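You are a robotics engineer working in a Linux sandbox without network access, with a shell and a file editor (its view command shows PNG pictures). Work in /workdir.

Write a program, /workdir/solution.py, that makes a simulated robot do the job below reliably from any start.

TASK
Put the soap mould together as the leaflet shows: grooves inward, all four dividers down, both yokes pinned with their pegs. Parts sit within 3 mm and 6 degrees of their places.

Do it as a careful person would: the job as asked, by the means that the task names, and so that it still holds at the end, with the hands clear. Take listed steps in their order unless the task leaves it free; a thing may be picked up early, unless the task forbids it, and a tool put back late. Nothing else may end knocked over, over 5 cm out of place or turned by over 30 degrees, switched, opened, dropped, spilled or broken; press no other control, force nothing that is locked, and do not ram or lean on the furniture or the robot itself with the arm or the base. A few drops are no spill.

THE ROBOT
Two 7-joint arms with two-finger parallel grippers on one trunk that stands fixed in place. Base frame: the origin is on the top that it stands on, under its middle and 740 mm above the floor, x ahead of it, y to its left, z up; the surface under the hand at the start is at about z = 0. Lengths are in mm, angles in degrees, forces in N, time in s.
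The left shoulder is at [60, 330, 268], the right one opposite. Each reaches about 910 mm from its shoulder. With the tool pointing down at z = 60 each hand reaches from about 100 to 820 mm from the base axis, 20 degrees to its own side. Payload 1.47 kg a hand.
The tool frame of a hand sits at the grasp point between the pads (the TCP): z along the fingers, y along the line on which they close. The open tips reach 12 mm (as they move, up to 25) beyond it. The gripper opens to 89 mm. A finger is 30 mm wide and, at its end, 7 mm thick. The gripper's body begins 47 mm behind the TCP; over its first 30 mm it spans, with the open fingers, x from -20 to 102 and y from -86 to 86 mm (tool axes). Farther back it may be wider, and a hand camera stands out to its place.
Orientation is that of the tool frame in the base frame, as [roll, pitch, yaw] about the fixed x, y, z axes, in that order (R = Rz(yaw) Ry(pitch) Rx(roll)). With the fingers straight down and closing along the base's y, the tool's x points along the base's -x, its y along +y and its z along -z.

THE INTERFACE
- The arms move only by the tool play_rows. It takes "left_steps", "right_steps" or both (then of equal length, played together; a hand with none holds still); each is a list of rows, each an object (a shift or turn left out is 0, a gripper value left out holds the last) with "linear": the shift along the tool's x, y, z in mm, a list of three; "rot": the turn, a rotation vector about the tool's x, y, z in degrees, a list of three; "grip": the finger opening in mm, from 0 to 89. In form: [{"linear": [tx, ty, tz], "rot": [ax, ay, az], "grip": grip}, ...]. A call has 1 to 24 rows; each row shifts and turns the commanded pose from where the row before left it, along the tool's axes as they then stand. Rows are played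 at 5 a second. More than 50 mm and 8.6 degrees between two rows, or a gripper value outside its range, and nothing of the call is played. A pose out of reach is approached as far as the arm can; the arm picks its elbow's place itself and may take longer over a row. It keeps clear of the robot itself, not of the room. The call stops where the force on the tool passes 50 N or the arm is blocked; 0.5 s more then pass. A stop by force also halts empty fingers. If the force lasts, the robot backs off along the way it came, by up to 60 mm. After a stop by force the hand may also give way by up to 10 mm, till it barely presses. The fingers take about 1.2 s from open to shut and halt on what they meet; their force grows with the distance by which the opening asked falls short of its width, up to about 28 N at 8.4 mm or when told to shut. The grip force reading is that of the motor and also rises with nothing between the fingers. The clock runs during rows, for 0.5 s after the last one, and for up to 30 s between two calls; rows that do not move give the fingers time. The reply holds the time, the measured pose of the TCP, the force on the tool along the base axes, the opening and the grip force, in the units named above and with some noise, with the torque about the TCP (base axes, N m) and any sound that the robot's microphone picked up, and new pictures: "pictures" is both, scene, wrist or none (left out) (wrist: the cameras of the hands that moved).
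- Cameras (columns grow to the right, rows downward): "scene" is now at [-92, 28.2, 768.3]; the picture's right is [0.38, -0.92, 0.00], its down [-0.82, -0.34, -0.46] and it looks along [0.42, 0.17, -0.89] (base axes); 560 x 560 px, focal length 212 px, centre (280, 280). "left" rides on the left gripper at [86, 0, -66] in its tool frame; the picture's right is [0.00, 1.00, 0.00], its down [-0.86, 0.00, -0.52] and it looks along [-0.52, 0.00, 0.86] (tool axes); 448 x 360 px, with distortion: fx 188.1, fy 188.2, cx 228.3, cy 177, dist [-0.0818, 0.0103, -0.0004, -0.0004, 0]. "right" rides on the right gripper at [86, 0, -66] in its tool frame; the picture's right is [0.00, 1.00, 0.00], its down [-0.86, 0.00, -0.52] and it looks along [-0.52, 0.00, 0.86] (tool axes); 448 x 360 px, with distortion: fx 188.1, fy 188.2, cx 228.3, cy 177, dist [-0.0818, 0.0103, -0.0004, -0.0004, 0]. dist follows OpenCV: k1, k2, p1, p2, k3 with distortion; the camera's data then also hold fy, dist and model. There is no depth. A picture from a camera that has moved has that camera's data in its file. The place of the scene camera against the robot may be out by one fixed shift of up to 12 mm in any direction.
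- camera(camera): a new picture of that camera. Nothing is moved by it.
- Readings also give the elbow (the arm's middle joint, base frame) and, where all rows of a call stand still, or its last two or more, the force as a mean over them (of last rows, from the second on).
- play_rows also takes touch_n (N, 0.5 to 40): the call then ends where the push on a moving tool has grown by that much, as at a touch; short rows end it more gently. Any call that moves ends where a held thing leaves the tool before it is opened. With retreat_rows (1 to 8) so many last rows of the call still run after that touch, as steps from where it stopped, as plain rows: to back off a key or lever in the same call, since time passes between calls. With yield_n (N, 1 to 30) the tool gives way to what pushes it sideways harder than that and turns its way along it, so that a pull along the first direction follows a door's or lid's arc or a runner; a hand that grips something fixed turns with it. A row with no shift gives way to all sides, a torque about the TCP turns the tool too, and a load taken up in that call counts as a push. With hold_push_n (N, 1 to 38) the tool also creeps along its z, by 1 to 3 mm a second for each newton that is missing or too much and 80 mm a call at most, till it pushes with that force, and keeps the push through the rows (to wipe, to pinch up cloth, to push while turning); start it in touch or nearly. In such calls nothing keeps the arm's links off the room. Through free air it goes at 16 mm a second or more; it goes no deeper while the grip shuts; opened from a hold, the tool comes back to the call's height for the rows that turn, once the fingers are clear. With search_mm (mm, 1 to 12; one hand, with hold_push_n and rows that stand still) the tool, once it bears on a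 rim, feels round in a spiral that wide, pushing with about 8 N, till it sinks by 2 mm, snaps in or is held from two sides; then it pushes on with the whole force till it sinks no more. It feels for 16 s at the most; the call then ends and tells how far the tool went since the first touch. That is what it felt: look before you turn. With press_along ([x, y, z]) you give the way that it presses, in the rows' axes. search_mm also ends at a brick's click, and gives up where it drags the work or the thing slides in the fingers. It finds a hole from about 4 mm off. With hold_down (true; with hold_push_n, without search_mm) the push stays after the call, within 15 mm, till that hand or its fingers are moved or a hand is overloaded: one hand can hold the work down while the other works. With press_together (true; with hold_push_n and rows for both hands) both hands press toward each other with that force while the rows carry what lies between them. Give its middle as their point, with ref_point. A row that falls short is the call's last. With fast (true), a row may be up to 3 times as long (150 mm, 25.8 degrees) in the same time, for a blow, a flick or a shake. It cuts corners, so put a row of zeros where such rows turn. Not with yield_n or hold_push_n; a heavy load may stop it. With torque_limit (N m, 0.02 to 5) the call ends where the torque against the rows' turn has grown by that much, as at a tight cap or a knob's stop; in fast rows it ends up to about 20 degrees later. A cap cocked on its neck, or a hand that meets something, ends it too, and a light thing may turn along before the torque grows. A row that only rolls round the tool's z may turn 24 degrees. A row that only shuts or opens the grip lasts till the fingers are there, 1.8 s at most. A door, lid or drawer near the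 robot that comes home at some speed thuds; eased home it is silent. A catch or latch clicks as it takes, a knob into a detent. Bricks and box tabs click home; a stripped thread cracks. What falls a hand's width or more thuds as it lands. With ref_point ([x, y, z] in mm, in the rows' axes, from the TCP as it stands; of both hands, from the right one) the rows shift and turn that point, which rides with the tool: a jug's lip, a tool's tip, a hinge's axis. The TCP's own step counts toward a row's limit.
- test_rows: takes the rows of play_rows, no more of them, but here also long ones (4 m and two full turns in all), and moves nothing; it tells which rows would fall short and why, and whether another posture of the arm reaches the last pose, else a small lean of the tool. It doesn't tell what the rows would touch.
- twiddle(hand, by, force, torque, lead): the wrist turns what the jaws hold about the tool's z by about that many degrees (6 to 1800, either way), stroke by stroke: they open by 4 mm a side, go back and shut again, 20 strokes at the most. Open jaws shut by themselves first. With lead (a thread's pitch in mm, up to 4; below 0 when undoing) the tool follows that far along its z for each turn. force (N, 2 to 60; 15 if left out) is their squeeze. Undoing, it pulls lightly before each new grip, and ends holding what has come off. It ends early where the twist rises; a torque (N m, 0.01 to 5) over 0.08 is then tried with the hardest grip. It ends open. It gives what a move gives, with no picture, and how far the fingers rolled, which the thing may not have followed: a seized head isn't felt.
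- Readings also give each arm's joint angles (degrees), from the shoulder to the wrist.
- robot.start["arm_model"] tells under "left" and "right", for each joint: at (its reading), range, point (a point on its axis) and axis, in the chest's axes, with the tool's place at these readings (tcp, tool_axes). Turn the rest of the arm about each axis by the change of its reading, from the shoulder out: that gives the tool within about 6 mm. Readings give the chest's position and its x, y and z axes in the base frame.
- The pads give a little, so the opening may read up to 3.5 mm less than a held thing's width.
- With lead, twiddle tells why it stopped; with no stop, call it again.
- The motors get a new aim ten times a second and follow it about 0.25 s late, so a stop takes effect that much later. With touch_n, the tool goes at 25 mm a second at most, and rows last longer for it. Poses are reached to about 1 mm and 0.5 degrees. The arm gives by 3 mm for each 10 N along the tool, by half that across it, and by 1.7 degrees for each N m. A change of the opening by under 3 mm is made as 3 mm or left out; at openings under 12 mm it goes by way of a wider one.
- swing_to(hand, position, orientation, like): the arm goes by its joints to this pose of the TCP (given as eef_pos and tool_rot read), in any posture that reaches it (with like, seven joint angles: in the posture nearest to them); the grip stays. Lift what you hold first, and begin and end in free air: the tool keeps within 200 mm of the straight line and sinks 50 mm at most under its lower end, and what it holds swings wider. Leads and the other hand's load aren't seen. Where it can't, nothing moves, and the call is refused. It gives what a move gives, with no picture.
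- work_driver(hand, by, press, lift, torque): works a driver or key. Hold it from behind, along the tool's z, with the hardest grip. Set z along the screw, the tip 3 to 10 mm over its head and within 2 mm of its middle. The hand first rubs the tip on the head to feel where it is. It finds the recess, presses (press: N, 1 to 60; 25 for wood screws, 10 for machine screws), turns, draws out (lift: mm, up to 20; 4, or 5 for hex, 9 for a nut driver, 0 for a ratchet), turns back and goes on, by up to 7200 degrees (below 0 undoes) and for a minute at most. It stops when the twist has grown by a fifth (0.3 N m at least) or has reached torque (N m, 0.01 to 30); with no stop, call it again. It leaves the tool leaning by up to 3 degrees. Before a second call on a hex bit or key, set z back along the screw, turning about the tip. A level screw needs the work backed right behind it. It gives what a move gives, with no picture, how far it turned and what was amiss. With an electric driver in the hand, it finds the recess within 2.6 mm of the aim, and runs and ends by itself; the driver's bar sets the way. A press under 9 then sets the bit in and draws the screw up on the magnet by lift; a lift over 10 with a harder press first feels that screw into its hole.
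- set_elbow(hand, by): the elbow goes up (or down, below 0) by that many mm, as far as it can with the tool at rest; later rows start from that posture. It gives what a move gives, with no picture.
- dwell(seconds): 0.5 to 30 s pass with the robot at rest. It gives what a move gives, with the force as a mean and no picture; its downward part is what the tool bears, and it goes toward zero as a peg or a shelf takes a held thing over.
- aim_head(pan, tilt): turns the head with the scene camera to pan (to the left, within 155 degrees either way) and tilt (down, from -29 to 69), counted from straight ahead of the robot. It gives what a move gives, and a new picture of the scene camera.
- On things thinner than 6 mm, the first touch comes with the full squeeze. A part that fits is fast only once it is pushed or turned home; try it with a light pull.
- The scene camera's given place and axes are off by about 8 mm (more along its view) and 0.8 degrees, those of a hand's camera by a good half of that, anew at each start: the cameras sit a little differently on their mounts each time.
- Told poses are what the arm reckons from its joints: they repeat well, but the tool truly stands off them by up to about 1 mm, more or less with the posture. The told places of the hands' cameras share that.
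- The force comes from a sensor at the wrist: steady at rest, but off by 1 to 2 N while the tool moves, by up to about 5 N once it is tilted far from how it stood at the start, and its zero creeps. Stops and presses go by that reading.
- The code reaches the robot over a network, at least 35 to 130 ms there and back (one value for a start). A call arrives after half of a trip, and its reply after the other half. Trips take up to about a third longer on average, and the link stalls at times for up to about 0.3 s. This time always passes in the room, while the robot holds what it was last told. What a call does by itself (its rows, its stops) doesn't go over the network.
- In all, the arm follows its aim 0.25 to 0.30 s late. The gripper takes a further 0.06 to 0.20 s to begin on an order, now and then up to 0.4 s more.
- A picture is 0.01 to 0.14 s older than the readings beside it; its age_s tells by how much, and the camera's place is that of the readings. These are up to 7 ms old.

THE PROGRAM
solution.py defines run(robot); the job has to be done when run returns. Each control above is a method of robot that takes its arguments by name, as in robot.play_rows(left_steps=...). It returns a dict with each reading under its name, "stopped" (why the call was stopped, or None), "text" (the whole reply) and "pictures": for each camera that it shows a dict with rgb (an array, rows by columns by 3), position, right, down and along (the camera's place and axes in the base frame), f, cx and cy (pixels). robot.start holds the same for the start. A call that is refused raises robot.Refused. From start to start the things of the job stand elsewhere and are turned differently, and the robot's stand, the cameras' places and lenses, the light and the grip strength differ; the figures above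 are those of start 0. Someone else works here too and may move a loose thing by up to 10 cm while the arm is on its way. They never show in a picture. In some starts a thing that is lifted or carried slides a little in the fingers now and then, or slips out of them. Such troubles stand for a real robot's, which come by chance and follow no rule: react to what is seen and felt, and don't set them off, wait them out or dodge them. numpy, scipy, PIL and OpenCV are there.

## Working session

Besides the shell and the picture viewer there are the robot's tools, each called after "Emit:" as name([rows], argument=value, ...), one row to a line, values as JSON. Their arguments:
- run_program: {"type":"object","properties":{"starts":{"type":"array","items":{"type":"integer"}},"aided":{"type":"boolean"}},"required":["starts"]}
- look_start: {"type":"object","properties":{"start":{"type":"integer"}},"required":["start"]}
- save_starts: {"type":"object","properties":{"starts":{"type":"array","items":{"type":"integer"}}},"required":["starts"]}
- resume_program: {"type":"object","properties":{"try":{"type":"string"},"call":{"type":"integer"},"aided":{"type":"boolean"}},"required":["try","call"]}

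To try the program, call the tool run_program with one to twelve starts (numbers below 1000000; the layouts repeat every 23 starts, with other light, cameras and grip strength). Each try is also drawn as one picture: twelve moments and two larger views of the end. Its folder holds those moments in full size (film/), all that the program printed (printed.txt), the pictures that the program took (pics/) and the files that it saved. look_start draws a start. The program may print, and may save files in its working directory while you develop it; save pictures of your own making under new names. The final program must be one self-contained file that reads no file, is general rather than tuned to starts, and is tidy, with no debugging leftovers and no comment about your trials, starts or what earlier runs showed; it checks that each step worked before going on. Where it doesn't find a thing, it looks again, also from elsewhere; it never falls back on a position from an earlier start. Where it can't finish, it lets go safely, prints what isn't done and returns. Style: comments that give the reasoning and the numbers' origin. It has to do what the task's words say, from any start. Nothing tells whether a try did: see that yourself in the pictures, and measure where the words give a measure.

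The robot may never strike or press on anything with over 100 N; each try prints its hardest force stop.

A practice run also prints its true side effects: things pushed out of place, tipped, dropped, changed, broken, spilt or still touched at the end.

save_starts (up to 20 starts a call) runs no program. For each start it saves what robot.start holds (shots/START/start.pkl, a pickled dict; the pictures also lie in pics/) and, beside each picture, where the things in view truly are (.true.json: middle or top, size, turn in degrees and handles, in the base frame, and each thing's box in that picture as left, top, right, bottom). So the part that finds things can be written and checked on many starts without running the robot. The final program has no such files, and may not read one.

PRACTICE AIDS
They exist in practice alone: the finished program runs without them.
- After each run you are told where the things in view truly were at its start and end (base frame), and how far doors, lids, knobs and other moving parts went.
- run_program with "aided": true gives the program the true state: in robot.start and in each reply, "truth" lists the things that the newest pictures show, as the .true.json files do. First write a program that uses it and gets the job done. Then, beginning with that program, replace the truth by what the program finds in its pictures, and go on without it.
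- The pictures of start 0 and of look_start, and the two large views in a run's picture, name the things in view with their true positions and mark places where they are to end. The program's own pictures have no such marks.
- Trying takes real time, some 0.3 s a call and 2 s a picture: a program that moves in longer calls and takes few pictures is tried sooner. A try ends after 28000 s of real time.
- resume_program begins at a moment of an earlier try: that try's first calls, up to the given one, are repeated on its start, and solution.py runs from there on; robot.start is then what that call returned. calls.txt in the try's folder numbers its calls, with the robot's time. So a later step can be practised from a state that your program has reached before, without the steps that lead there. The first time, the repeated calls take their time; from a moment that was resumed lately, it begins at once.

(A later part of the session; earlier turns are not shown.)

```bash
cd /workdir; cat src/40_arm.py src/50_bench.py
```

```text
# ---------------------------------------------------------------- the arms
CARRY_HEIGHT = 215.0    # of the TCP: a held part then clears the finished mould, 110 high, by 25 mm


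class Trouble(Exception):
    """A step did not work out; the text says how."""


def upright(at, heading):
    """The tool pointing down at a point, its camera looking along the heading."""
    return pose(at, (0, 0, heading)) @ spin(y=180)


class Arm:
    def __init__(self, robot, name, readings):
        self.robot, self.name, self.readings = robot, name, readings
        self.side = 1 if name == 'left' else -1
        model = readings['arm_model'][name]
        self.points = np.array(model['point']) + readings['chest position']
        self.axes, self.zero, self.limits = (np.array(model[k]) for k in ('axis', 'at', 'range'))
        self.tool = pose(np.add(model['tcp'], readings['chest position']),
                         turn_of(np.transpose(model['tool_axes'])))
        self.shoulder = self.points[1]
        self.camera = Camera()
        self.aim = self.pose                    # rows add up from the commanded pose
        self.load = None                        # the body in the fingers
        self.berths = []                        # postures to wait in while the other arm works

    @property
    def pose(self):
        T = pose(self.readings[self.name + '_eef_pos'])
        T[:3, :3] = Rotation.from_euler('xyz', self.readings[self.name + '_tool_rot'], True).as_matrix()
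        return T

    @property
    def force(self):
        return np.array(self.readings[self.name + '_ft_force'])

    @property
    def opening(self):
        return self.readings[self.name + '_gripper_width']

    @property
    def joints(self):
        return np.array(self.readings[self.name + '_joint angles'])

    def chain(self, joints):
        """The tool's pose, and the joints' points and axes, at these joint angles."""
        T, points, axes = np.eye(4), [], []
        for point, axis, change in zip(self.points, self.axes, joints - self.zero):
            points.append(apply(T, point))
            axes.append(T[:3, :3] @ axis)
            link = pose(turn=axis * change)
            link[:3, 3] = point - link[:3, :3] @ point
            T = T @ link
        return T @ self.tool, np.array(points), np.array(axes)

    def posture(self, T):
        """Joint angles for a pose with the elbow straight up; None if it is out of reach."""
        # Start from the triangle of upper arm and forearm, as if the tool pointed straight down.
        x, y, z = apply(T, (0, 0, -WRIST[1])) - self.shoulder
        azimuth = np.degrees(np.arctan2(y, x))
        wrist = np.array([np.hypot(x, y) - WRIST[0], z])
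        a, b = norm(UPPER_ARM), norm(FOREARM)
        d = np.clip(norm(wrist), 100, a + b - 10)
        lean = lambda v: np.degrees(np.arctan2(*v))
        opposite = lambda p, q, r: np.degrees(np.arccos((p * p + q * q - r * r) / (2 * p * q)))
        j2 = lean(wrist) - opposite(a, d, b) - lean(UPPER_ARM)
        j4 = 180 - opposite(a, b, d) + lean(UPPER_ARM) - lean(FOREARM)
        j7 = self.side * wrap(yaw_of(T) - azimuth)
        joints = np.array([-self.side * azimuth, j2, 0, j4, 0, 180 - j2 - j4, j7])
        # Newton's method does the rest; a degree counts as much as 5 mm.
        scale = np.repeat((1, 5), 3)
        for _ in range(15):
            here, points, axes = self.chain(joints)
            error = offset(T, here) * scale
            if norm(error) < 0.5:
                joints = wrap(joints)
                # The arm is straight with the fourth joint at 23 degrees, and steers badly near that.
                return joints if self.leeway(joints).min() > 1 and joints[3] > 40 else None
            J = (np.c_[np.radians(np.cross(axes, here[:3, 3] - points)), axes] * scale).T
            J[:, 2] = 0
            step = J.T @ np.linalg.solve(J @ J.T + 0.01 * np.eye(6), error)
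            joints = joints + step * min(1, 30 / np.abs(step).max())
        return None

    def leeway(self, joints):
        return np.minimum(joints - self.limits[:, 0], self.limits[:, 1] - joints)

    def limbs(self, joints):
        """Wrist, forearm, upper arm and the shoulder's housing as balls: centres and radii."""
        tool, points, axes = self.chain(joints)
        knots = [apply(tool, (0, 0, -170)), apply(tool, (0, 0, -WRIST[1])), points[5], points[3], points[1]]
        steps = np.r_[0, 0.5, 1, 1.5, np.linspace(2, 4, 13)]
        centres = np.transpose([np.interp(steps, range(5), k) for k in np.transpose(knots)])
        housing = points[1] - self.side * 60 * axes[1] + np.outer((0, 0.3), points[3] - points[1])
        return np.r_[centres, housing], np.r_[np.interp(steps, range(5), (45, 48, 55, 72, 72)), 73, 73]

    def over(self, T):
        """The posture for a pose lifted to the carrying height, and drawn in if it is then out of reach."""
        inward = np.r_[self.shoulder[:2] - T[:2, 3], 0]
        lifted = shift(z=max(0, CARRY_HEIGHT - T[2, 3])) @ T
        postures = (self.posture(shift(*inward * share) @ lifted) for share in (0, 0.04, 0.08, 0.12, 0.16))
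        return next((joints for joints in postures if joints is not None), None)

    def note(self, reply):
        self.readings.update(reply)
        if reply['stopped'] or norm(offset(self.pose, self.aim)) > 6:
            self.aim = self.pose
            return reply['stopped'] or 'it fell short of its aim'
        return None

    def swing(self, joints):
        """Go to a posture by the joints, which also undoes any drift of the elbow and of the aim."""
        T = self.chain(joints)[0]
        angles = Rotation.from_matrix(T[:3, :3]).as_euler('xyz', True)
        try:
            reply = self.robot.swing_to(hand=self.name, position=T[:3, 3].tolist(),
                                        orientation=angles.tolist(), like=joints.tolist())
        except self.robot.Refused as refused:
            log('REFUSED', self.name, self.joints, joints, refused)  #DBG
            # A swing wants more room than rows do; 2.5 degrees of a joint make a row of 40 mm at most.
            way = np.linspace(self.joints, joints, int(np.abs(joints - self.joints).max() / 2.5) + 2)
            return self.follow([self.chain(j)[0] for j in way[1:]], 45)
        self.aim = T
        return self.note(reply)

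    def go(self, way, goal=None):
        """Rise straight to the first posture, swing through the others, and come down straight to the goal."""
        top = self.chain(way[0])[0]
        stopped = norm(offset(top, self.aim)) > 3 and self.move(top)
        for a, b in zip(way, way[1:]):
            # A swing keeps near its chord, so a wide one is made in pieces.
            for joints in np.linspace(a, b, int(np.abs(b - a)[:6].max() / 70) + 2)[1:]:
                stopped = stopped or self.swing(joints)
        if not stopped and goal is not None and norm(offset(goal, self.aim)) > 0.1:
            stopped = self.move(goal, 20)
        if stopped:
            raise Trouble(f'the {self.name} arm was stopped on its way: {stopped}')

    def play(self, poses, grip=None, **options):
        """Play one row for each pose. Returns why the call was stopped, if it was."""
        for first in range(0, len(poses), 24):
            rows = []
            for T in poses[first:first + 24]:
                step = inv(self.aim) @ T
                rows.append({'linear': step[:3, 3].tolist(), 'rot': turn_of(step).tolist()})
                self.aim = T
            if grip is not None:
                rows[0]['grip'] = float(grip)
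            stopped = self.note(self.robot.play_rows(**{self.name + '_steps': rows}, **options))
            if stopped:
                return stopped
        return None

    def follow(self, stops, step=30.0, turn=6.0, **options):
        """Go straight from pose to pose, in rows of at most this many mm and degrees."""
        poses = []
        for start, end in zip([self.aim, *stops], stops):
            way = offset(end, start)
            count = max(1, int(np.ceil(max(norm(way[:3]) / step, norm(way[3:]) / turn))))
            poses += [moved(start, way * k / count) for k in range(1, count + 1)]
        return self.play(poses, **options)

    def move(self, T, step=30.0, **options):
        return self.follow([T], step, **options)

    def lift(self, by, step=30.0, **options):
        return self.move(shift(z=by) @ self.aim, step, **options)

    def grip(self, opening):
        self.note(self.robot.play_rows(**{self.name + '_steps': [{'grip': float(opening)}]}))

    def look(self):
        picture = self.robot.camera(camera=self.name)['pictures'][self.name]
        return View(picture, self.camera, self.name, self.opening)


# ---------------------------------------------------------------- getting about
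MATCH = 0.42            # true things match their pictures by 0.5 to 0.9, look-alikes by less than 0.35
SURVEY_HEIGHT = 340.0   # clear of the leaflet, and low enough for a peg to cover several pixels
LEEWAY = np.array([40, 35, 0, 35, 15, 25, 60])   # how far a detour may take each joint
CHANCE = np.random.default_rng(0)
HOVER = 70.0            # the TCP over its grasp for a close look: the thing is then mid-picture


def connect(start, end, limits, free):
    """A way between two postures, in straight pieces that are all `free` (two random trees that meet)."""
    if free(start, end):
        return [start, end]
    low = np.maximum(np.minimum(start, end) - LEEWAY, limits[:, 0] + 3)
    high = np.minimum(np.maximum(start, end) + LEEWAY, limits[:, 1] - 3)
    trees = [[start]], [[end]]                  # each node is the way to it from its tree's root
    for turn in range(600):
        goal, tips = CHANCE.uniform(low, high), {}
        for side in (turn % 2, 1 - turn % 2):
            tip = min(trees[side], key=lambda way: norm(way[-1] - goal))
            for joints in np.linspace(tip[-1], goal, int(norm(goal - tip[-1]) / 15) + 2)[1:]:
                if not free(tip[-1], joints):
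                    break
                tip = tip + [joints]
                trees[side].append(tip)
            tips[side], goal = tip, tip[-1]
        if norm(tips[0][-1] - tips[1][-1]) < 1e-6:
            way, rest = [start], tips[0][1:] + tips[1][-2::-1]
            while rest:
                skip = next((k for k in range(len(rest) - 1, 0, -1) if free(way[-1], rest[k])), 0)
                way, rest = way + [rest[skip]], rest[skip + 1:]
            return way
    return None


class Bench:
    """What is known of the table, and safe ways for the arms over it."""

    def __init__(self, robot):
        readings = dict(robot.start)
        self.arms = [Arm(robot, name, readings) for name in ('left', 'right')]
        self.bodies, self.room = [], None

    def other(self, arm):
        return self.arms[arm is self.arms[0]]

    @property
    def resting(self):
        """All the bodies that are not in a hand."""
        return [b for b in self.bodies if not b.held]

    def gaps(self, arm, joints, opening, load=None, without=None, berths=None):
        """How near a posture comes to the table, furniture, other arm, wall, posts, own arm and each thing.

        The other arm counts as standing in the best of the given berths, or else as it stands.
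        """
        hand, points, radii = self.bulk(arm, joints, opening, load)
        other = self.other(arm)

        def post(xy, radius, height):
            return np.maximum(norm(points[:, :2] - xy) - radius, points[:, 2] - height) - radii

        # The posts' radii hold the margin that the robot itself keeps from them. An arm's upper part
        # stands on its own post, so only hand and wrist count against that.
        gaps = [hand[:, 2], self.room.distance(points) - radii,
                np.max([self.gap_to(other, berth, points, radii) for berth in berths or [other.joints]]),
                self.room.wall - points[:, 1] - radii, post((0, 0), 40, 800),
                post(other.shoulder[:2], 70, 300), post(arm.shoulder[:2], 70, 300)[:len(hand) + 3],
                cdist(hand, points[-8:]) - radii[-8:]]
        gaps += [box_distance(apply(inv(b.world()), hand), b.shape.hull) for b in self.resting if b is not without]
        return np.array([g.min() for g in gaps])

    @staticmethod
    def bulk(arm, joints, opening, load=None):
        """Points on the hand and its load; then these and the limbs together, as balls."""
        tool = arm.chain(joints)[0]
        hand = apply(tool, hand_skin(round(opening)))
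        if load:
            hand = np.r_[hand, apply(tool @ load.in_hand, skin(load.shape.bounds))]
        centres, radii = arm.limbs(joints)
        return hand, np.r_[hand, centres], np.r_[np.zeros(len(hand)), radii]

    @staticmethod
    def gap_to(arm, joints, points, radii):
        centres, sizes = arm.limbs(joints)
        hand = apply(arm.chain(joints)[0], [(0, 0, -20), (20, 0, -100)])
        centres, sizes = np.r_[centres, hand], np.r_[sizes, 140 if arm.load else 90, 90]
        return (cdist(points, centres) - sizes - radii[:, None]).min()

    def strain(self, arm, T, opening, without=None, above=HOVER):
        """How awkward it is to come down to a pose; infinite where the hand can't."""
        total = 0.0
        for joints in (arm.posture(shift(z=z) @ T) for z in (0, above)):
            if joints is None:
                return np.inf
            table, furniture, *others = self.gaps(arm, joints, opening, None, without, self.other(arm).berths)
            # The furniture's outline is drawn generously, so the hand may overlap it a little.
            if furniture < -45 or min(table, *others) < 0 or arm.leeway(joints)[6] < 6:
                return np.inf
            total += (np.exp(-furniture / 20) + np.exp(-np.array([table, *others]) / 12).sum()
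                      + np.exp(-arm.leeway(joints) / 8).sum() + np.exp((40 - joints[3]) / 15))
        return total

    def route(self, arm, goal, berth):
        """Postures from over the hand to over a goal, with the other arm in that berth; None if there is no way."""
        ends = [arm.over(T) for T in (arm.aim, goal)]
        if any(joints is None for joints in ends):
            return None
        gaps = lambda joints: self.gaps(arm, joints, arm.opening, arm.load, berths=[berth])
        # The way passes over all that may stand on the table, but need be no freer than its ends are.
        need = np.minimum(np.minimum(*map(gaps, ends)) - 2, [100] + [25] * (len(gaps(ends[0])) - 1))
        between = lambda a, b: np.linspace(a, b, int(np.abs(b - a).max() / 5) + 2)[1:]
        return connect(*ends, arm.limits, lambda a, b: all((gaps(q) >= need).all() for q in between(a, b)))

    def travel(self, arm, goal, later=()):
        """Take the hand to a pose in free air, with the other arm out of its way there and at later poses."""
        other, postures = self.other(arm), [arm.posture(T) for T in (goal, *later)]
        if any(p is None for p in postures):
            raise Trouble(f'the {arm.name} arm does not reach there')
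        bulks = [self.bulk(arm, joints, arm.opening)[1:] for joints in postures]
        there = lambda berth: np.abs(other.joints - berth).max() < 5
        room = lambda berth: min(70, *(self.gap_to(other, berth, *bulk) for bulk in bulks))
        for berth in sorted(other.berths, key=lambda b: -room(b) - 25 * there(b))[:3]:
            way = room(berth) > -25 and self.route(arm, goal, berth)
            aside = way and not there(berth) and self.route(other, other.chain(berth)[0], arm.joints)
            if aside:
                other.go(aside)
            if way and (aside or there(berth)):
                return arm.go(way, goal)
        log('NOWAY', arm.name, arm.joints, other.joints, postures[0], np.array([room(b) for b in other.berths]))  #DBG
        raise Trouble(f'the {arm.name} arm has no free way')

    def choose_berths(self):
        """An arm waits upright or leaning away, best as far round to its own side as the wall allows."""
        for arm in self.arms:
            arm.berths = []
            for radius, height, count in ((430, 400, 3), (570, 340, 2)):
                found = []
                for azimuth in arm.side * np.arange(80, -21, -10):
                    at = apply(spin(z=azimuth), (radius, 0, 0)) + (*arm.shoulder[:2], height)
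                    joints = arm.posture(upright(at, azimuth + 180))
                    _, points, radii = self.bulk(arm, joints, 89)
                    if (self.room.wall - points[:, 1] - radii).min() > 30:
                        found.append(joints)
                arm.berths += found[::3][:count]

    def look_at(self, xy, earlier=(), height=SURVEY_HEIGHT):
        """A picture of a spot on the table, from a side other than those of the earlier views."""
        options = []
        for arm, heading, back in itertools.product(self.arms, range(0, 360, 30), (0.25, 0.6)):
            ahead = apply(spin(z=heading), (1, 0, 0))
            T = upright(np.r_[xy, height] - ahead * back * height, heading)
            joints = arm.posture(T)
            if not arm.load and joints is not None and self.gaps(arm, joints, 89, berths=self.other(arm).berths[:1]).min() > 25:
                eye = (T @ HAND_CAMERA)[:3, 3]
                seen = sum(np.exp(-norm(eye - v.eye[:3, 3]) / 150) for v in earlier)
                options.append((seen + back + np.exp(-arm.leeway(joints)[6] / 20), arm, T))
        for _, arm, T in sorted(options, key=lambda o: o[0])[:5]:
            with contextlib.suppress(Trouble):
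                self.travel(arm, T)
                if arm.opening < 85:
                    arm.grip(89)
                return [arm.look()]
        return []

    def first_views(self):
        """Four pictures with each hand, from poses that are safe wherever the wall is."""
        views = []
        for arm in self.arms:
            arm.lift(SURVEY_HEIGHT - arm.aim[2, 3], grip=89)
        spots = ((440, 380, 180), (440, 110, 180), (330, 140, 90), (340, 330, -90))
        postures = {arm: [arm.posture(upright((x, arm.side * y, SURVEY_HEIGHT), arm.side * heading))
                          for x, y, heading in spots] for arm in self.arms}
        for arm in self.arms:
            arm.swing(postures[arm][0])
        for arm in self.arms:
            own = [arm.look()]
            for joints in postures[arm][1:]:
                arm.swing(joints)
                own.append(arm.look())
            first_calibration(own)
            views += own
        return views

    def find(self, body, views, middle=(0, 0), half=np.inf):
        """Find a body in the views, taking more of them from other sides till it shows."""
        low, high = np.maximum(self.room.low, np.subtract(middle, half)), np.minimum(self.room.high, np.add(middle, half))
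        spots = [middle] * 2 if half < np.inf else [(x, y) for y in np.linspace(low[1] + 200, high[1] - 200, 4) for x in (150, 380)]
        for attempt in range(6):
            match = search(Chart(views, self.room, middle, half), body, self.resting) if views else 0
            log('find', body.shape.name, float(match), body.T[:3, 3], yaw_of(body.T))  #DBG
            if match > MATCH:
                return
            # A poor match is often the right thing half hidden, so that gets a closer look first.
            hunch = match > MATCH / 3 and attempt % 2 == 0
            for xy in [body.T[:2, 3]] * 2 if hunch else spots:
                views += self.look_at(xy, views, 260 if hunch else SURVEY_HEIGHT)
        if half == np.inf:
            raise Trouble(f'the {body.shape.name} is not to be found')
        self.find(body, views)
```

```bash
cd /workdir; cat src/60_job.py src/70_debug.py
```

```text
# ---------------------------------------------------------------- the job
SAGGING = (0.15, 0.3, 4, 0.3, 0.1, 0.3)         # if a held part gives way at all, it mostly just sinks
SWIVELLING = (4.1, 0.3, 4, 0.3, 4, 0.3)         # flat pads leave it free to slide and turn between them
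JUST_SEEN = (0.6, 0.6, 0.1, 0.03, 0.03, 0.2)    # the arm's slack between two pictures
# The play that each kind of part has at its place on the base.
IN_MOULD = {SIDE: (0.4, 0.4, 0.1, 0.3, 0.05, 0.15), END: (0.6, 0.8, 0.2, 0.2, 0.5, 0.8),
            DIVIDER: (0.6, 0.8, 0.2, 0.2, 0.5, 0.8), YOKE: (1, 0.6, 0.2, 0.2, 0.3, 0.8),
            PEG: (1, 1, 0.3, 1, 1, 0.1)}

# For each kind of part: the width that the fingers take, how far down its top they reach,
# and how far above its seat it first meets the mould.
WIDTH = {SIDE: 16, END: 18, DIVIDER: 5, YOKE: 20, PEG: 18}
REACH = {SIDE: 26, END: 24, DIVIDER: 24, YOKE: 12.5, PEG: 17}
ENTRY = {SIDE: BASE_TOP - POCKET_FLOOR, END: RIM - BASE_TOP, DIVIDER: RIM - BASE_TOP, YOKE: YOKE_LEGS, PEG: PEG_SHANK}
OFF_CENTRE = {SIDE: (0, -39, 39, -78, 78), END: (0, -22, 22), YOKE: (0, -33, 33)}
SPARE = 18              # mm more than the part's width, for the open fingers

# The leaflet's steps, each with its places on the base.
STEPS = [(SIDE, [pose((0, POCKET_Y, POCKET_FLOOR)), pose((0, -POCKET_Y, POCKET_FLOOR), (0, 0, 180))]),
         (END, [pose((x, 0, BASE_TOP), (0, 0, 90)) for x in END_X]),
         (DIVIDER, [pose((x, 0, BASE_TOP), (0, 0, 90)) for x in DIVIDER_X]),
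         (YOKE, [pose((x, 0, RIM - YOKE_LEGS), (0, 0, 90)) for x in END_X]),
         (PEG, [pose((x, 0, RIM - YOKE_LEGS), (0, 0, 90)) for x in END_X])]


def twins(shape):
    """The turns that leave a part looking the same."""
    return [spin(z=a) for a in range(0, 360, {SIDE: 360, PEG: 15}.get(shape, 180))]


def grasps(part):
    """Ways to take a part across its thickness, each as a cost and a tool pose in the part's frame.

    Beside an arm's foot the hand has no room over the part's middle: it may then take it nearer
    an end, and lean in the part's plane.
    """
    shape, found = part.shape, []
    for heading, lean, along in itertools.product(
            range(0, 360, 15 if shape is PEG else 180), (0, -15, 15, -30, 30), OFF_CENTRE.get(shape, (0,))):
        # The finger's lowest corner goes equally deep at any lean, and nearer the middle as it leans.
        corner = np.copysign(15, lean)
        T = (pose((along, 0, shape.size[2] - REACH[shape]), (0, 0, heading)) @ shift(-corner * (1 - abs(lean) / 45))
             @ spin(y=180 - lean) @ shift(-corner, 0, -tip_reach(WIDTH[shape])))
        camera = apply(T, (104, 0, -47))
        if box_distance(camera[None], shape.hull)[0] > 10:
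            found.append(((lean / 12) ** 2 + (12 * along / shape.size[0]) ** 2 / 2, T))
    return sorted(found, key=lambda f: f[0])


def way_in(shape, end, face):
    """A part's way into the mould, as poses about its seat, with one lower corner leading.

    A pocket has less play than the arm has scatter. So a side's corner dips in well clear of the
    walls and is drawn against the long one and then the short one, which nudges the loose base into
    line. Block and divider enter one groove and lean on that side a little till the other end is in.
    """
    # The corner's way in from the end wall, in from the long wall and down from the rim; pitch; roll.
    if shape is SIDE:
        stages = [(3, 1.2, -3, 3, 7), (3, 1.2, 2.5, 3, 7), (3, -1.1, 2.7, 3, 7), (3, -0.4, 7, 3, 0),
                  (-2, -0.2, 7, 3, 0), (-1.9, -0.2, 7.5, 1, 0), (-1.7, -0.2, 7.5, 0, 0)]
    elif shape in (END, DIVIDER):
        stages = [(2, 0, -4, 6, 0), (2, 0, 4, 6, 0), (-2, 0, 4.5, 6, 0), (-2, 0, 6, 0, 0), (0, 0, 9, 0, 0)]
    else:
        stages = [(0, 0, -4, 0, 0), (0, 0, 6, 0, 0)]
    corner = shape.bounds[1] * (end, face, 0)
    return [pose(corner + (-end * x, -face * y, ENTRY[shape] - depth)) @ spin(y=end * pitch)
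            @ spin(x=-face * roll) @ shift(*-corner) for x, y, depth, pitch, roll in stages]


def apart(shape, A, B):
    """How far a part's ends lie apart between two poses of it."""
    points = corners(shape.bounds) * ((0, 0, 1) if shape is PEG else 1)
    return norm(apply(A, points) - apply(B, points)).max()


class Job(Bench):
    def __init__(self, robot):
        super().__init__(robot)
        self.base = Body(BASE, shift(-999), ON_TABLE)
        self.left = {shape: list(places) for shape, places in STEPS}

    def loose(self, shape):
        return [b for b in self.bodies if b.shape is shape and b.root is not self.base]

    def mounted(self, shape):
        return [b for b in self.bodies if b.shape is shape and b.root is self.base]

    def survey(self):
        """Find the table's extent and every part, and calibrate the hand cameras on them."""
        views = self.first_views()
        self.room = Room(views)
        self.choose_berths()
        for arm in self.arms:
            # Look out toward the table's end on this side, and back from near the arm's foot.
            end = self.room.high[1] if arm.side > 0 else self.room.low[1]
            for xy in ((330, arm.side * 170), (250, arm.side * max(abs(end) - 220, 380))):
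                views += self.look_at(xy, views)
        self.room = Room(views)
        holder = Body(HOLDER, shift(-999), ON_TABLE)
        dividers = [Body(DIVIDER, pose((x, 0, HOLDER_FLOOR), (0, 0, 90)), IN_HOLDER, holder) for x in HOLDER_X]
        # The big things come first: they calibrate the cameras, and hide look-alikes of the small ones.
        for things in ([self.base, holder], [Body(s, shift(-999), ON_TABLE) for s in (SIDE, SIDE, YOKE, YOKE)],
                       [Body(s, shift(-999), ON_TABLE) for s in (END, END, PEG, PEG)]):
            for body in things:
                self.bodies += family(body, dividers)
                self.find(body, views)
            fit(views, self.bodies, reaches=(3, 2, 2), calibrate=True)
        self.room = Room(views, self.bodies)
        self.choose_berths()
        log('room', self.room.low, self.room.high, [(a.camera.error, a.camera.spread) for a in self.arms])  #DBG

    def seat(self, shape, place):
        """A place on the base, corrected for where the parts under it truly sit."""
        if shape is SIDE:
            return place
        top = lambda body, x=0: apply(body.T, (x, 0, body.shape.size[2]))[:2]
        hole = lambda kind: min(map(top, self.mounted(kind)), key=lambda xy: norm(xy - place[:2, 3]))
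        a, b = (top(side, place[0, 3] * np.sign(side.T[0, 0])) for side in self.mounted(SIDE))
        middle, skew = (a + b) / 2, np.degrees(np.arctan((a[0] - b[0]) / (b[1] - a[1])))
        if shape is YOKE:
            middle[0], skew = hole(END)[0], 0
        elif shape is PEG:
            middle, skew = (hole(END) + hole(YOKE)) / 2, 0
        return pose((*middle, place[2, 3]), (0, 0, 90 + skew))

    def plan(self, shape):
        """The least awkward choice of part, arm, grasp and place; None if no arm can do both ends."""
        opening, known = WIDTH[shape] + SPARE, {}

        def strain(arm, T, without, above):
            key = arm, without, (np.round(T, 2) + 0.0).tobytes()
            if key not in known:
                known[key] = self.strain(arm, T, opening, without, above)
            return known[key]

        best = np.inf, None
        held = [(arm.load, arm) for arm in self.arms if arm.load]
        for part, arm in held or itertools.product(self.loose(shape), self.arms):
            for cost, grasp in [(0, inv(part.in_hand))] if held else grasps(part):
                if cost < best[0] and not held:
                    cost += strain(arm, part.world() @ grasp, part, HOVER)
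                for place, twin in itertools.product(self.left[shape], twins(shape)) if cost < best[0] else ():
                    total = cost + strain(arm, self.base.T @ place @ twin @ grasp, None, ENTRY[shape] + 30)
                    best = min(best, (total, (part, arm, grasp, place, twin)), key=lambda b: b[0])
        log('plan', shape.name, best[0], best[1] and (best[1][1].name, best[1][0].T[:2, 3], best[1][3][:2, 3], 'grasp', best[1][2][[0, 2], [3, 0]]))  #DBG
        return best[1]

    def check(self, arm, body):
        """Fit a body anew in a picture from where the hand is; if it has been moved, find it and say so."""
        view, was = arm.look(), body.T
        match = search(Chart([view], self.room, was[:2, 3], 130 + body.shape.size[0] / 2), body, self.resting, 1)
        log('check', body.shape.name, match, offset(body.T, was))  #DBG
        if match < MATCH:
            body.put(was, ON_TABLE)
            self.find(body, [], was[:2, 3], 260)
            raise Trouble(f'the {body.shape.name} was not where it had been')
        if norm(apply(body.T, body.shape.bounds.mean(0)) - apply(was, body.shape.bounds.mean(0))) > 12:
            raise Trouble(f'the {body.shape.name} has been moved')
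        # A look-alike turn of it may have matched best; keep the frame that the plan was made in.
        if body.shape is not HOLDER and not (body is self.base and self.mounted(SIDE)):
            turns = [spin(z=a) for a in range(0, 360, 1 if body.shape is PEG else 180)] if body.shape is not SIDE else [np.eye(4)]
            body.put(min((body.T @ t for t in turns), key=lambda T: norm(offset(T, was)[3:])), ON_TABLE)
        if norm(offset(body.T, was)[3:]) > 10:
            raise Trouble(f'the {body.shape.name} has been turned')
        return view

    def take(self, arm, part, grasp, later):
        shape = part.shape
        self.travel(arm, shift(z=HOVER) @ part.world() @ grasp, [part.world() @ grasp, later])
        arm.grip(WIDTH[shape] + SPARE)
        view = self.check(arm, part.root)
        fit([view], family(part.root, self.resting), self.resting, (2, 2))
        goal = view.as_told(part.world() @ grasp)
        arm.move(shift(z=HOVER - 25) @ goal)
        stopped = arm.move(goal, 5, touch_n=5)
        if stopped:
            log('take', shape.name, stopped, offset(arm.pose, goal))  #DBG
            arm.lift(HOVER, 15)
            raise Trouble(f'the fingers met something on the way down to the {shape.name}')
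        arm.grip(0)
        log('grip', arm.opening, arm.force)  #DBG
        if not -4.5 < arm.opening - WIDTH[shape] < 2:
            arm.grip(WIDTH[shape] + SPARE)
            arm.lift(HOVER, 15)
            raise Trouble(f'the fingers missed the {shape.name}')
        # The pads draw the part into their plane; within that it stays as the hand found it.
        x, _, z, _, pitch, _ = offset(grasp @ inv(arm.pose) @ goal @ inv(grasp), np.eye(4))
        part.put(pose((x, 0, z), (0, pitch, 0)), SAGGING, inv(grasp))
        arm.load = part
        # Slowly at first: a divider has to come out of its slot without taking the holder along.
        stopped = arm.lift(24, 4) or arm.lift(HOVER - 24, 15)
        if stopped:
            raise Trouble(f'lifting the {shape.name} was stopped: {stopped}')

    def regard(self, view, part):
        """Fit the held part. Seen edge-on, a turn looks much like a shift, so either has to show clearly."""
        scenery, was = self.resting + [part], part.expected
        part.put(part.T, SWIVELLING, part.parent)
        free, T = track([view], part, [part], scenery), part.T
        part.put(was, SAGGING, part.parent)
        match = track([view], part, [part], scenery)
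        log('  regard', match, free, offset(part.T, was), offset(T, was)[[0, 2, 4]])  #DBG
        if free > match + 0.2:
            part.put(T, SAGGING, part.parent)
        return max(match, free)

    def sight(self, arm, sigma):
        """Fit both the held part and the mould in one picture, so that the camera's errors cancel."""
        part, view = arm.load, arm.look()
        mould, scenery = family(self.base, self.resting), self.resting + [part]
        self.regard(view, part)
        self.base.put(self.base.T, sigma)
        match = track([view], self.base, mould, scenery, [0] if sigma is ON_TABLE else [])
        traces = fit([view], mould + [part], scenery, (2, 2))
        log('  base', match, offset(self.base.T, self.base.expected)[[0, 1, 5]], 'slack', view.slack[2], keep(view, traces))  #DBG
        if sigma is ON_TABLE and match < MATCH:
            raise Trouble('the mould is not where it was')
        return view

    def insert(self, arm, place, twin):
        part = arm.load
        shape, entry = part.shape, ENTRY[part.shape]
        seat = lambda: self.base.T @ self.seat(shape, place) @ twin
        over = lambda height, T=np.eye(4): shift(z=height) @ seat() @ T @ inv(part.in_hand)
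        # From higher up the whole base shows, which a side held right over it hides.
        self.travel(arm, over(100), [over(0)])
        view = self.sight(arm, ON_TABLE)
        arm.move(view.as_told(over(entry + 12)), 15)
        view = self.sight(arm, JUST_SEEN)
        # The end nearer the fingers leads; the part leans to where the hand has most room.
        along = inv(part.in_hand)[0, 3]
        ways = [[view.as_told(over(0, T)) for T in way_in(shape, end, face)]
                for end in (1, -1) for face in (1, -1) if end * along > -10]
        way = min(ways, key=lambda w: self.strain(arm, w[1], WIDTH[shape], above=5))
        arm.move(way[0], 3)
        stopped = arm.follow(way[1:], 1, 1, touch_n=10 if shape is SIDE else 5)
        down = lambda height: shift(z=view.as_told(over(height))[2, 3] - arm.aim[2, 3]) @ arm.aim
        log('  in', stopped and stopped[:20], arm.force, offset(inv(seat()) @ arm.pose @ part.in_hand, inv(seat()) @ view.as_told(over(0)) @ part.in_hand))  #DBG
        if not stopped and entry > 20:
            stopped = arm.move(down(4), 3, touch_n=8)
        stopped = stopped or arm.move(down(-4), 1, touch_n=5)
        height = arm.pose[2, 3] - view.as_told(over(0))[2, 3]
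        log('  down', stopped and stopped[:20], arm.force, height)  #DBG
        if height > 3:
            arm.lift(entry + 10 - height, 3)
            raise Trouble(f'the {shape.name} did not go down')
        arm.grip(WIDTH[shape] + 12)
        part.put(self.seat(shape, place) @ twin, IN_MOULD[shape], self.base)
        arm.load = None
        self.left[shape] = [p for p in self.left[shape] if p is not place]
        arm.lift(50, 10)
        view = arm.look()
        self.base.put(self.base.T, ON_TABLE)
        track([view], self.base, family(self.base, self.resting), self.resting, [0])
        traces = fit([view], family(self.base, self.resting), self.resting, (3, 2, 2))
        log('  placed', agreement([e for e in traces if e.body is part]), part.T[:3, 3], offset(part.T, part.expected)[3:], keep(view, traces))  #DBG

    def assemble(self):
        if not restore(self):  #DBG
          self.survey()
        for shape, places in STEPS:
            for _ in range(len(places) + 4):
                if not self.left[shape]:
                    break
                save(self)  #DBG
                try:
                    choice = self.plan(shape)
                    if not choice:
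                        return
                    part, arm, grasp, place, twin = choice
                    if not arm.load:
                        self.take(arm, part, grasp, self.base.T @ place @ twin @ grasp)
                    self.insert(arm, place, twin)
                except Trouble as trouble:
                    print(trouble)
                    log('TROUBLE', trouble)  #DBG
                    if any(a.load and a.opening < 2 for a in self.arms):
                        save(self)  #DBG
                        xy = arm.pose[:2, 3]; arm.note(arm.robot.dwell(seconds=2)); arm.load = None; views = []  #DBG
                        log('SLIP at', arm.pose[:3, 3]); part.put(pose((*xy, 0)), ON_TABLE)  #DBG
                        for _ in range(4): views += self.look_at(xy, views, 240)  #DBG
                        m = search(Chart(views, self.room, xy, 200), part, self.resting); log('refound', m, part.T[:3, 3])  #DBG
                        if m < 0.55 or abs(part.T[2, 2] - 1) > .1: return  #DBG
            if self.left[shape]:
                return


def run(robot):
    try:  #DBG
        Job(robot).assemble()
    finally:  #DBG
        dump()  #DBG


import pickle, time  #DBG
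np.set_printoptions(precision=2, suppress=True, linewidth=200)  #DBG
KEPT = []  #DBG
def log(*a):  #DBG
    open('log.txt', 'a').write(' '.join('%.2f' % x if isinstance(x, float) else str(x) for x in a) + '\n')  #DBG
def keep(view, traces):  #DBG
    im = cv2.resize((255 * (view.rgb / 255.) ** .7).astype(np.uint8), None, fx=2, fy=2, interpolation=cv2.INTER_CUBIC)  #DBG
    for e in traces:  #DBG
        r, q = e.residual()  #DBG
        for p, sp, rr, w in zip(view.pixels(q), e.span, r, e.weight):  #DBG
            c = (0, 200, 255) if w < .1 else (0, 255, 0) if abs(rr) < .7 else (255, 0, 0)  #DBG
            a, b = (((p + k * sp + .5) * 2 - .5) * 16 for k in (-.12, .12))  #DBG
            cv2.line(im, tuple(a.astype(int).tolist()), tuple(b.astype(int).tolist()), c, 1, cv2.LINE_AA, 4)  #DBG
    KEPT.append(0)  #DBG
    cv2.imwrite('k%03d.jpg' % len(KEPT), im[:, :, ::-1]); return 'k%03d' % len(KEPT)  #DBG
LOOKS = []  #DBG
_look = Arm.look  #DBG
def look(self):  #DBG
    r = self.robot.camera(camera=self.name); p = r['pictures'][self.name]  #DBG
    LOOKS.append((p, self.name, self.opening, self.camera.error.copy(), self.camera.table_hue.copy(), r.get('truth'), self.readings['time']))  #DBG
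    return View(p, self.camera, self.name, self.opening)  #DBG
Arm.look = look  #DBG
def dump():  #DBG
    pickle.dump(LOOKS, open('looks.pkl', 'wb'))  #DBG
RESUME = None  #DBG
def _ids(job):  #DBG
    d = {k: v for k, v in globals().items() if isinstance(v, (Shape, type))}  #DBG
    d.update(robot=job.arms[0].robot, ON_TABLE=ON_TABLE)  #DBG
    return d  #DBG
def save(job):  #DBG
    ids = {id(v): k for k, v in _ids(job).items()}  #DBG
    t = job.arms[0].readings['time']  #DBG
    for k in ('pictures', 'truth'): job.arms[0].readings.pop(k, None)  #DBG
    with open('s%06.1f.pkl' % t, 'wb') as f:  #DBG
        p = pickle.Pickler(f); p.persistent_id = lambda o: ids.get(id(o)); p.dump(job.__dict__)  #DBG
    log('@%.1f' % t)  #DBG
def restore(job):  #DBG
    if not RESUME: return False  #DBG
    start = dict(job.arms[0].readings)  #DBG
    p = pickle.Unpickler(open(RESUME, 'rb')); p.persistent_load = _ids(job).get; job.__dict__.update(p.load())  #DBG
    job.arms[0].readings.update(start)  #DBG
    return True  #DBG
```

View /workdir/start0/pics/000_scene.png

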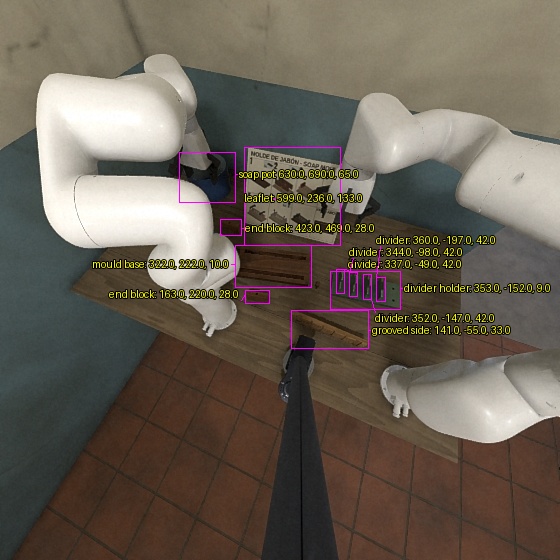

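```bash
cd /workdir; cat dev/t_find.py dev/plan.py dev/x_drop.py dev/env.py dev/lay.py dev/lg.sh dev/resume.sh dev/t_9.py dev/lint.py; ls runs
```

```text
exec(open("t_9.py").read().split("if __name__")[0])
class J: pass
def state(f):
    ids={k:v for k,v in globals().items() if isinstance(v,(Shape,type))};ids.update(robot=None,ON_TABLE=ON_TABLE)
    p=pickle.Unpickler(open(f,'rb'));p.persistent_load=ids.get;j=Job.__new__(Job);j.__dict__.update(p.load());return j
def one(a):
    run,f=a;j=state(f);V=views_of(run);shape,was,n,k=j.dropped;V=V[n-k:n]
    b=Body(shape,was,ON_TABLE);B=j.bodies+[b];t=time.time();ch=Chart(V,j.room,was[:2,3],260)
    m=search(ch,b,B,[],True);fl=turn_hole_up(V,b);T=b.T;t1=time.time()-t;t=time.time();out=[]
    c=apply(T,shape.bounds.mean(0));tr=min((x for x in V[0].truth+V[1].truth if SH.get(x['name']) is shape),key=lambda x:norm(x['centre']-c))
    im=draw(V[0],trace(V[0],[b],B,2),2)
    for P in tumbles(V,shape,j.bodies,was[:2,3],60):
        b.put(P,FALLEN);mm=settle(V,b,B);out.append('%.2f/%.0f'%(mm,norm(apply(b.T,shape.bounds.mean(0))-tr['centre'])))
    print(run[4:],shape.name,'%.2f'%m,c-tr['centre'],'up',T[2,:3],tr['tilt'],fl,'%.0fs'%t1,'| part.',*out,'%.0fs'%(time.time()-t),flush=True)
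    uv=np.clip(V[0].project(c)*2,150,(746,570)).astype(int)
    return im[uv[1]-150:uv[1]+150,uv[0]-150:uv[0]+150]
if __name__=='__main__':
  from multiprocessing import Pool
  cv2.setNumThreads(0)
  mont(Pool(2).map(one,[(r,f) for r in sys.argv[1:] for f in sorted(glob.glob('../runs/%s/s*.pkl'%r))],1),6,'a.png')
exec(open("env.py").read())
import lay
class R: pass
def one(d):
    global log
    s=int(d.split('start')[1]);r=R();r.start=pickle.load(open(f'../shots/{s}/start.pkl','rb'))
    V,tr,cams=survey_of(d)
    for h in cams: first_calibration([v for v in V if v.hand==h])
    j=Job(r);j.bodies=true_bodies(tr);j.base=[b for b in j.bodies if b.shape is BASE][0]
    j.room=Room(V,j.bodies);j.choose_berths();out=[];t=time.time()
    log=lambda *a:out.append('%s %.1f'%(a[1][:3],a[2]) if a[0]=='plan' else '\n  '+' '.join(map(str,a))+'\n')
    def put(arm,T): arm.aim=T;arm.readings[arm.name+'_joint angles']=arm.posture(T)
    def go(arm,way,goal=None):
        put(arm,arm.chain(way[-1])[0] if goal is None else goal)
        if len(way)>2: out.append(' detour of %d'%len(way))
    Arm.go=go
    for a in j.arms: put(a,a.chain(a.berths[0])[0])
    for sh,pl in STEPS:
        while j.loose(sh):
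            c=j.plan(sh)
            if not c:
                out.append(str([b.T[:2,3] for b in j.loose(sh)]));j.bodies=[b for b in j.bodies if b not in j.loose(sh)];break
            part,arm,grasp,place,twin=c;out[-1]+=arm.name[0]
            end=j.base.T@place@twin@grasp
            try:
                j.travel(arm,shift(z=HOVER)@part.world()@grasp,[part.world()@grasp,end])
                part.put(np.eye(4),SAGGING,inv(grasp));arm.load=part;arm.readings[arm.name+'_gripper_width']=WIDTH[sh]
                j.travel(arm,shift(z=100)@end,[end])
            except Trouble as e: out.append('!'+str(e))
            put(arm,shift(z=50)@end)
            arm.load=None;part.put(place@twin,IN_MOULD[sh],j.base);j.left[sh]=[p for p in j.left[sh] if p is not place]
    print(s,[round(a.berths[0][0]) for a in j.arms],' '.join(o for o in out if len(o)>10 or 'inf' in o or float(o[4:-1])>6),'%.0fs'%(time.time()-t),flush=True)
from multiprocessing import Pool
cv2.setNumThreads(0)
Pool(2).map(one,sorted(glob.glob('../runs/00[78]_start*')))
def run(robot):
  try:
    j=Job(robot);j.survey();rng=np.random.default_rng(int(j.base.T[0,3]))
    for k,shape in enumerate((DIVIDER,DIVIDER,END,YOKE,PEG,SIDE)):
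        opts=[(c+j.strain(a,p.world()@g,WIDTH[shape]+SPARE,p),i,p,a,g) for i,(p,a) in enumerate(itertools.product(j.loose(shape),j.arms)) for c,g in grasps(p)[:2]]
        _,_,part,arm,g=min(opts,key=lambda o:o[:2])
        try: j.take(arm,part,g,part.world()@g)
        except Trouble as t: log('TROUBLE',t);arm.load=None;continue
        if k==0:
            spots=[(x,y) for x in range(150,450,20) for y in range(-250,250,20)]
            xy=max(spots,key=lambda s:min(box_distance(apply(inv(b.world()),[(*s,10)]),b.shape.hull)[0] for b in j.resting))
            j.travel(arm,upright((*xy,130),180))
        if k==1: arm.move(arm.aim@shift(rng.uniform(-6,6),rng.uniform(-12,12),0)@spin(z=rng.uniform(-8,8)))
        arm.move(arm.aim@spin(x=rng.choice([-1,1])*(rng.uniform(3,8) if k==1 else 25)))
        was=arm.aim@part.in_hand
        arm.grip(50);arm.load=None;arm.note(robot.dwell(seconds=1));j.bodies.remove(part)
        views=[]
        for _ in range(4): views+=j.look_at(was[:2,3],views,240)
        log('DROP',shape.name,len(LOOKS),was[:3,3]);j.dropped=(shape,was,len(LOOKS),len(views));save(j)
  finally: dump()
import glob,pickle,time,sys,os
for f in sorted(glob.glob('/workdir/src/*.py')): exec(compile(open(f).read(),f,'exec'))
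from mont import bright,mont,load
np.set_printoptions(precision=2,suppress=True,linewidth=160)
SH={'mould base':BASE,'grooved side':SIDE,'end block':END,'blue yoke':YOKE,'divider':DIVIDER,'divider holder':HOLDER,'locking peg':PEG}
def true_bodies(truth):
    B=[]
    for t in truth:
        if t['name'] in SH and not t['tilt']:
            y=t['yaw']+(90 if t['name'] in('end block','blue yoke','divider') else 0)
            B.append(Body(SH[t['name']],pose(t['centre'][:2]+[t['foot_top_z'][0]],(0,0,y)),(.5,.5,.05,.02,.02,.5)))
    return B
def draw(view,traces,s=3):
    im=cv2.resize(bright(view.rgb),None,fx=s,fy=s,interpolation=cv2.INTER_CUBIC)
    for e in traces:
        if e.view is not view: continue
        r,q=e.residual();uv=view.pixels(q)
        for p,sp,rr,w in zip(uv,e.span,r,e.weight):
            c=(0,255,0) if abs(rr)<.7 else (255,0,0)
            if w<.1:c=(0,200,255)
            a=((p-sp*.15+.5)*s-.5)*16;b=((p+sp*.15+.5)*s-.5)*16
            cv2.line(im,tuple(a.astype(int).tolist()),tuple(b.astype(int).tolist()),c,1,cv2.LINE_AA,4)
    return im
def survey_of(d):
    log,tr=pickle.load(open(d+'/survey.pkl','rb'))
    cams={h:Camera() for h in('left','right')}
    return [View(p,cams[c],c) for c,p in log if c!='scene'],tr,cams
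import json,pickle,sys,cv2,numpy as np
def things(s):
    seen={}
    for c in ['scene','left','right']:
        for t in json.load(open(f'/workdir/shots/{s}/pics/000_{c}.true.json'))['things']:
            seen[(t['name'],tuple(t['centre']))]=t
    return list(seen.values())
if __name__=='__main__':
  col={'mould base':(0,0,200),'grooved side':(0,140,255),'end block':(0,160,0),'blue yoke':(255,0,0),'locking peg':(200,0,200),'divider':(0,0,0),'divider holder':(120,120,120),'leaflet':(0,200,200),'soap pot':(200,200,0)}
  ims=[]
  for s in range(24):
    im=np.full((300,520,3),255,np.uint8)
    P=lambda x,y:(int(260-y*.29),int(250-x*.29))
    for t in things(s):
        a=np.radians(t['yaw']);R=np.array([[np.cos(a),-np.sin(a)],[np.sin(a),np.cos(a)]])
        pts=[P(*(R@np.array([i*t['size'][0]/2,j*t['size'][1]/2])+t['centre'][:2])) for i,j in((1,1),(1,-1),(-1,-1),(-1,1))]
        cv2.polylines(im,[np.array(pts)],True,col[t['name']],1)
        if t['name'] in('grooved side','mould base'):
            cv2.line(im,P(*t['centre'][:2]),P(*(R@np.array([0,40])+t['centre'][:2])),col[t['name']],1)
    for y in(330,-330): cv2.circle(im,P(60,y),18,(0,0,0),1)
    cv2.circle(im,P(0,0),4,(0,0,0),1)
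    cv2.putText(im,str(s),(5,20),0,.7,(0,0,0),2)
    cv2.rectangle(im,(0,0),(519,299),(0,0,0))
    ims.append(im)
  for k in range(2):
    cv2.imwrite(f'/workdir/dev/lay{k}.png',np.vstack([np.hstack(ims[k*12+i*3:k*12+i*3+3]) for i in range(4)]))
#!/bin/bash
# compact log
sed -e 's/array(//g; s/np.float64(//g; s/stopped in row/row/; s/  */ /g; s/\[ /[/g' /workdir/runs/$1/log.txt
#!/bin/bash
# resume.sh run time : build a solution that resumes at a saved state; prints the call number
cd /workdir; cat src/*.py > solution.py
f=$(printf "/workdir/runs/%s/s%06.1f.pkl" $1 $2); echo "RESUME = '$f'" >> solution.py
[ -n "$3" ] && cat $3 >> solution.py
awk -v t=$2 '$2+0<=t+0.25{c=$0} END{print c}' runs/$1/calls.txt; ls $f
python dev/lint.py
exec(open("env.py").read())
def views_of(run):
    L=pickle.load(open('../runs/%s/looks.pkl'%run,'rb'));cams={h:Camera() for h in('left','right')};V=[];tr={}
    for p,h,o,err,hue,t,tm in L:
        cams[h].error=err;cams[h].table_hue=hue;V.append(View(p,cams[h],h,o));V[-1].time=tm;V[-1].truth=t
    return V
if __name__=='__main__':
    V=views_of('018_start9');print(len(V))
    ims=[]
    b=Body(SIDE,pose((236,-435,0),(0,0,-88)),ON_TABLE)
    for v in V:
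        uv,ok=v.shows(apply(b.T,corners(SIDE.bounds)))
        if ok.sum()>5 and len(ims)<8:
            ims.append(bright(v.rgb));ims.append((np.dstack([v.colours[k] for k in('ochre','green','table')])*255).astype(np.uint8))
    mont(ims,4,'a.png')
import ast,builtins,symtable,numpy as np,cv2,itertools,functools,contextlib,pickle,time,io
from scipy import ndimage
from scipy.spatial.transform import Rotation
src=open('/workdir/solution.py').read();tree=ast.parse(src)
defined=set()
for n in ast.walk(tree):
    if isinstance(n,(ast.FunctionDef,ast.ClassDef)): defined.add(n.name)
    if isinstance(n,ast.Attribute) and isinstance(n.ctx,ast.Store): defined.add(n.attr)
    if isinstance(n,ast.ClassDef):
        for m in ast.walk(n):
            if isinstance(m,ast.Name) and isinstance(m.ctx,ast.Store) and m.id.isupper(): defined.add(m.id)
ok=set('play_rows swing_to camera dwell test_rows Refused start __dict__ set_elbow'.split())
for o in(np,np.linalg,np.random,np.random.Generator,np.ndarray,cv2,list,dict,str,set,Rotation,ndimage,itertools,functools,contextlib,pickle,pickle.Pickler,pickle.Unpickler,time,io.TextIOWrapper): ok|=set(dir(o))
bad={(n.attr,n.lineno) for n in ast.walk(tree) if isinstance(n,ast.Attribute) and n.attr not in defined|ok}
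top=symtable.symtable(src,'s','exec');G={s.get_name() for s in top.get_symbols() if s.is_assigned() or s.is_imported() or s.is_namespace()}|set(dir(builtins))
used=set()
def walk(t):
    for s in t.get_symbols():
        if s.is_referenced(): used.add(s.get_name())
        if s.is_global() and s.is_referenced() and s.get_name() not in G: bad.add((s.get_name(),t.get_name()))
    for c in t.get_children(): walk(c)
walk(top)
# calls with the wrong number of arguments
fn={}
for n in ast.walk(tree):
    if isinstance(n,ast.FunctionDef): fn.setdefault(n.name,[]).append(n)
for n in ast.walk(tree):
    if isinstance(n,ast.Call) and not any(isinstance(a,ast.Starred) for a in n.args):
        name=getattr(n.func,'attr',getattr(n.func,'id',None))
        if name in fn and name not in dir(np)+dir(list)+['__init__','dump','load']:
            def fits(f):
                a=[x.arg for x in f.args.args if x.arg!='self'];need=a[:len(a)-len(f.args.defaults)]
                kw={k.arg for k in n.keywords}
                return (len(n.args)<=len(a) or f.args.vararg) and all(x in kw for x in need[len(n.args):]) and (f.args.kwarg or kw<=set(a))
            if not any(map(fits,fn[name])): bad.add(('args of '+name,n.lineno))
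attrs={n.attr for n in ast.walk(tree) if isinstance(n,ast.Attribute) and isinstance(n.ctx,ast.Load)}
print('BAD',bad) if bad else print('lint ok')
print('unused:',sorted((defined|G-set(dir(builtins)))-used-attrs-{'run','__init__','persistent_id','persistent_load'}))
002_start1
004_start1
005_start1
006_start1
007_start12
007_start17
008_start0
008_start1
008_start10
008_start2
008_start20
008_start3
008_start4
008_start5
008_start6
008_start7
008_start8
008_start9
009_start0
010_start0
011_start3
011_start8
012_start3
013_start3
013_start8
014_start3
015_start1
015_start5
015_start8
016_start11
016_start13
016_start14
016_start15
016_start16
016_start18
016_start19
016_start21
016_start22
017_start11
017_start13
018_start0
018_start10
018_start12
018_start14
018_start15
018_start2
018_start4
018_start5
018_start7
018_start9
019_start0
020_start12
021_start16
021_start19
021_start21
021_start9
```

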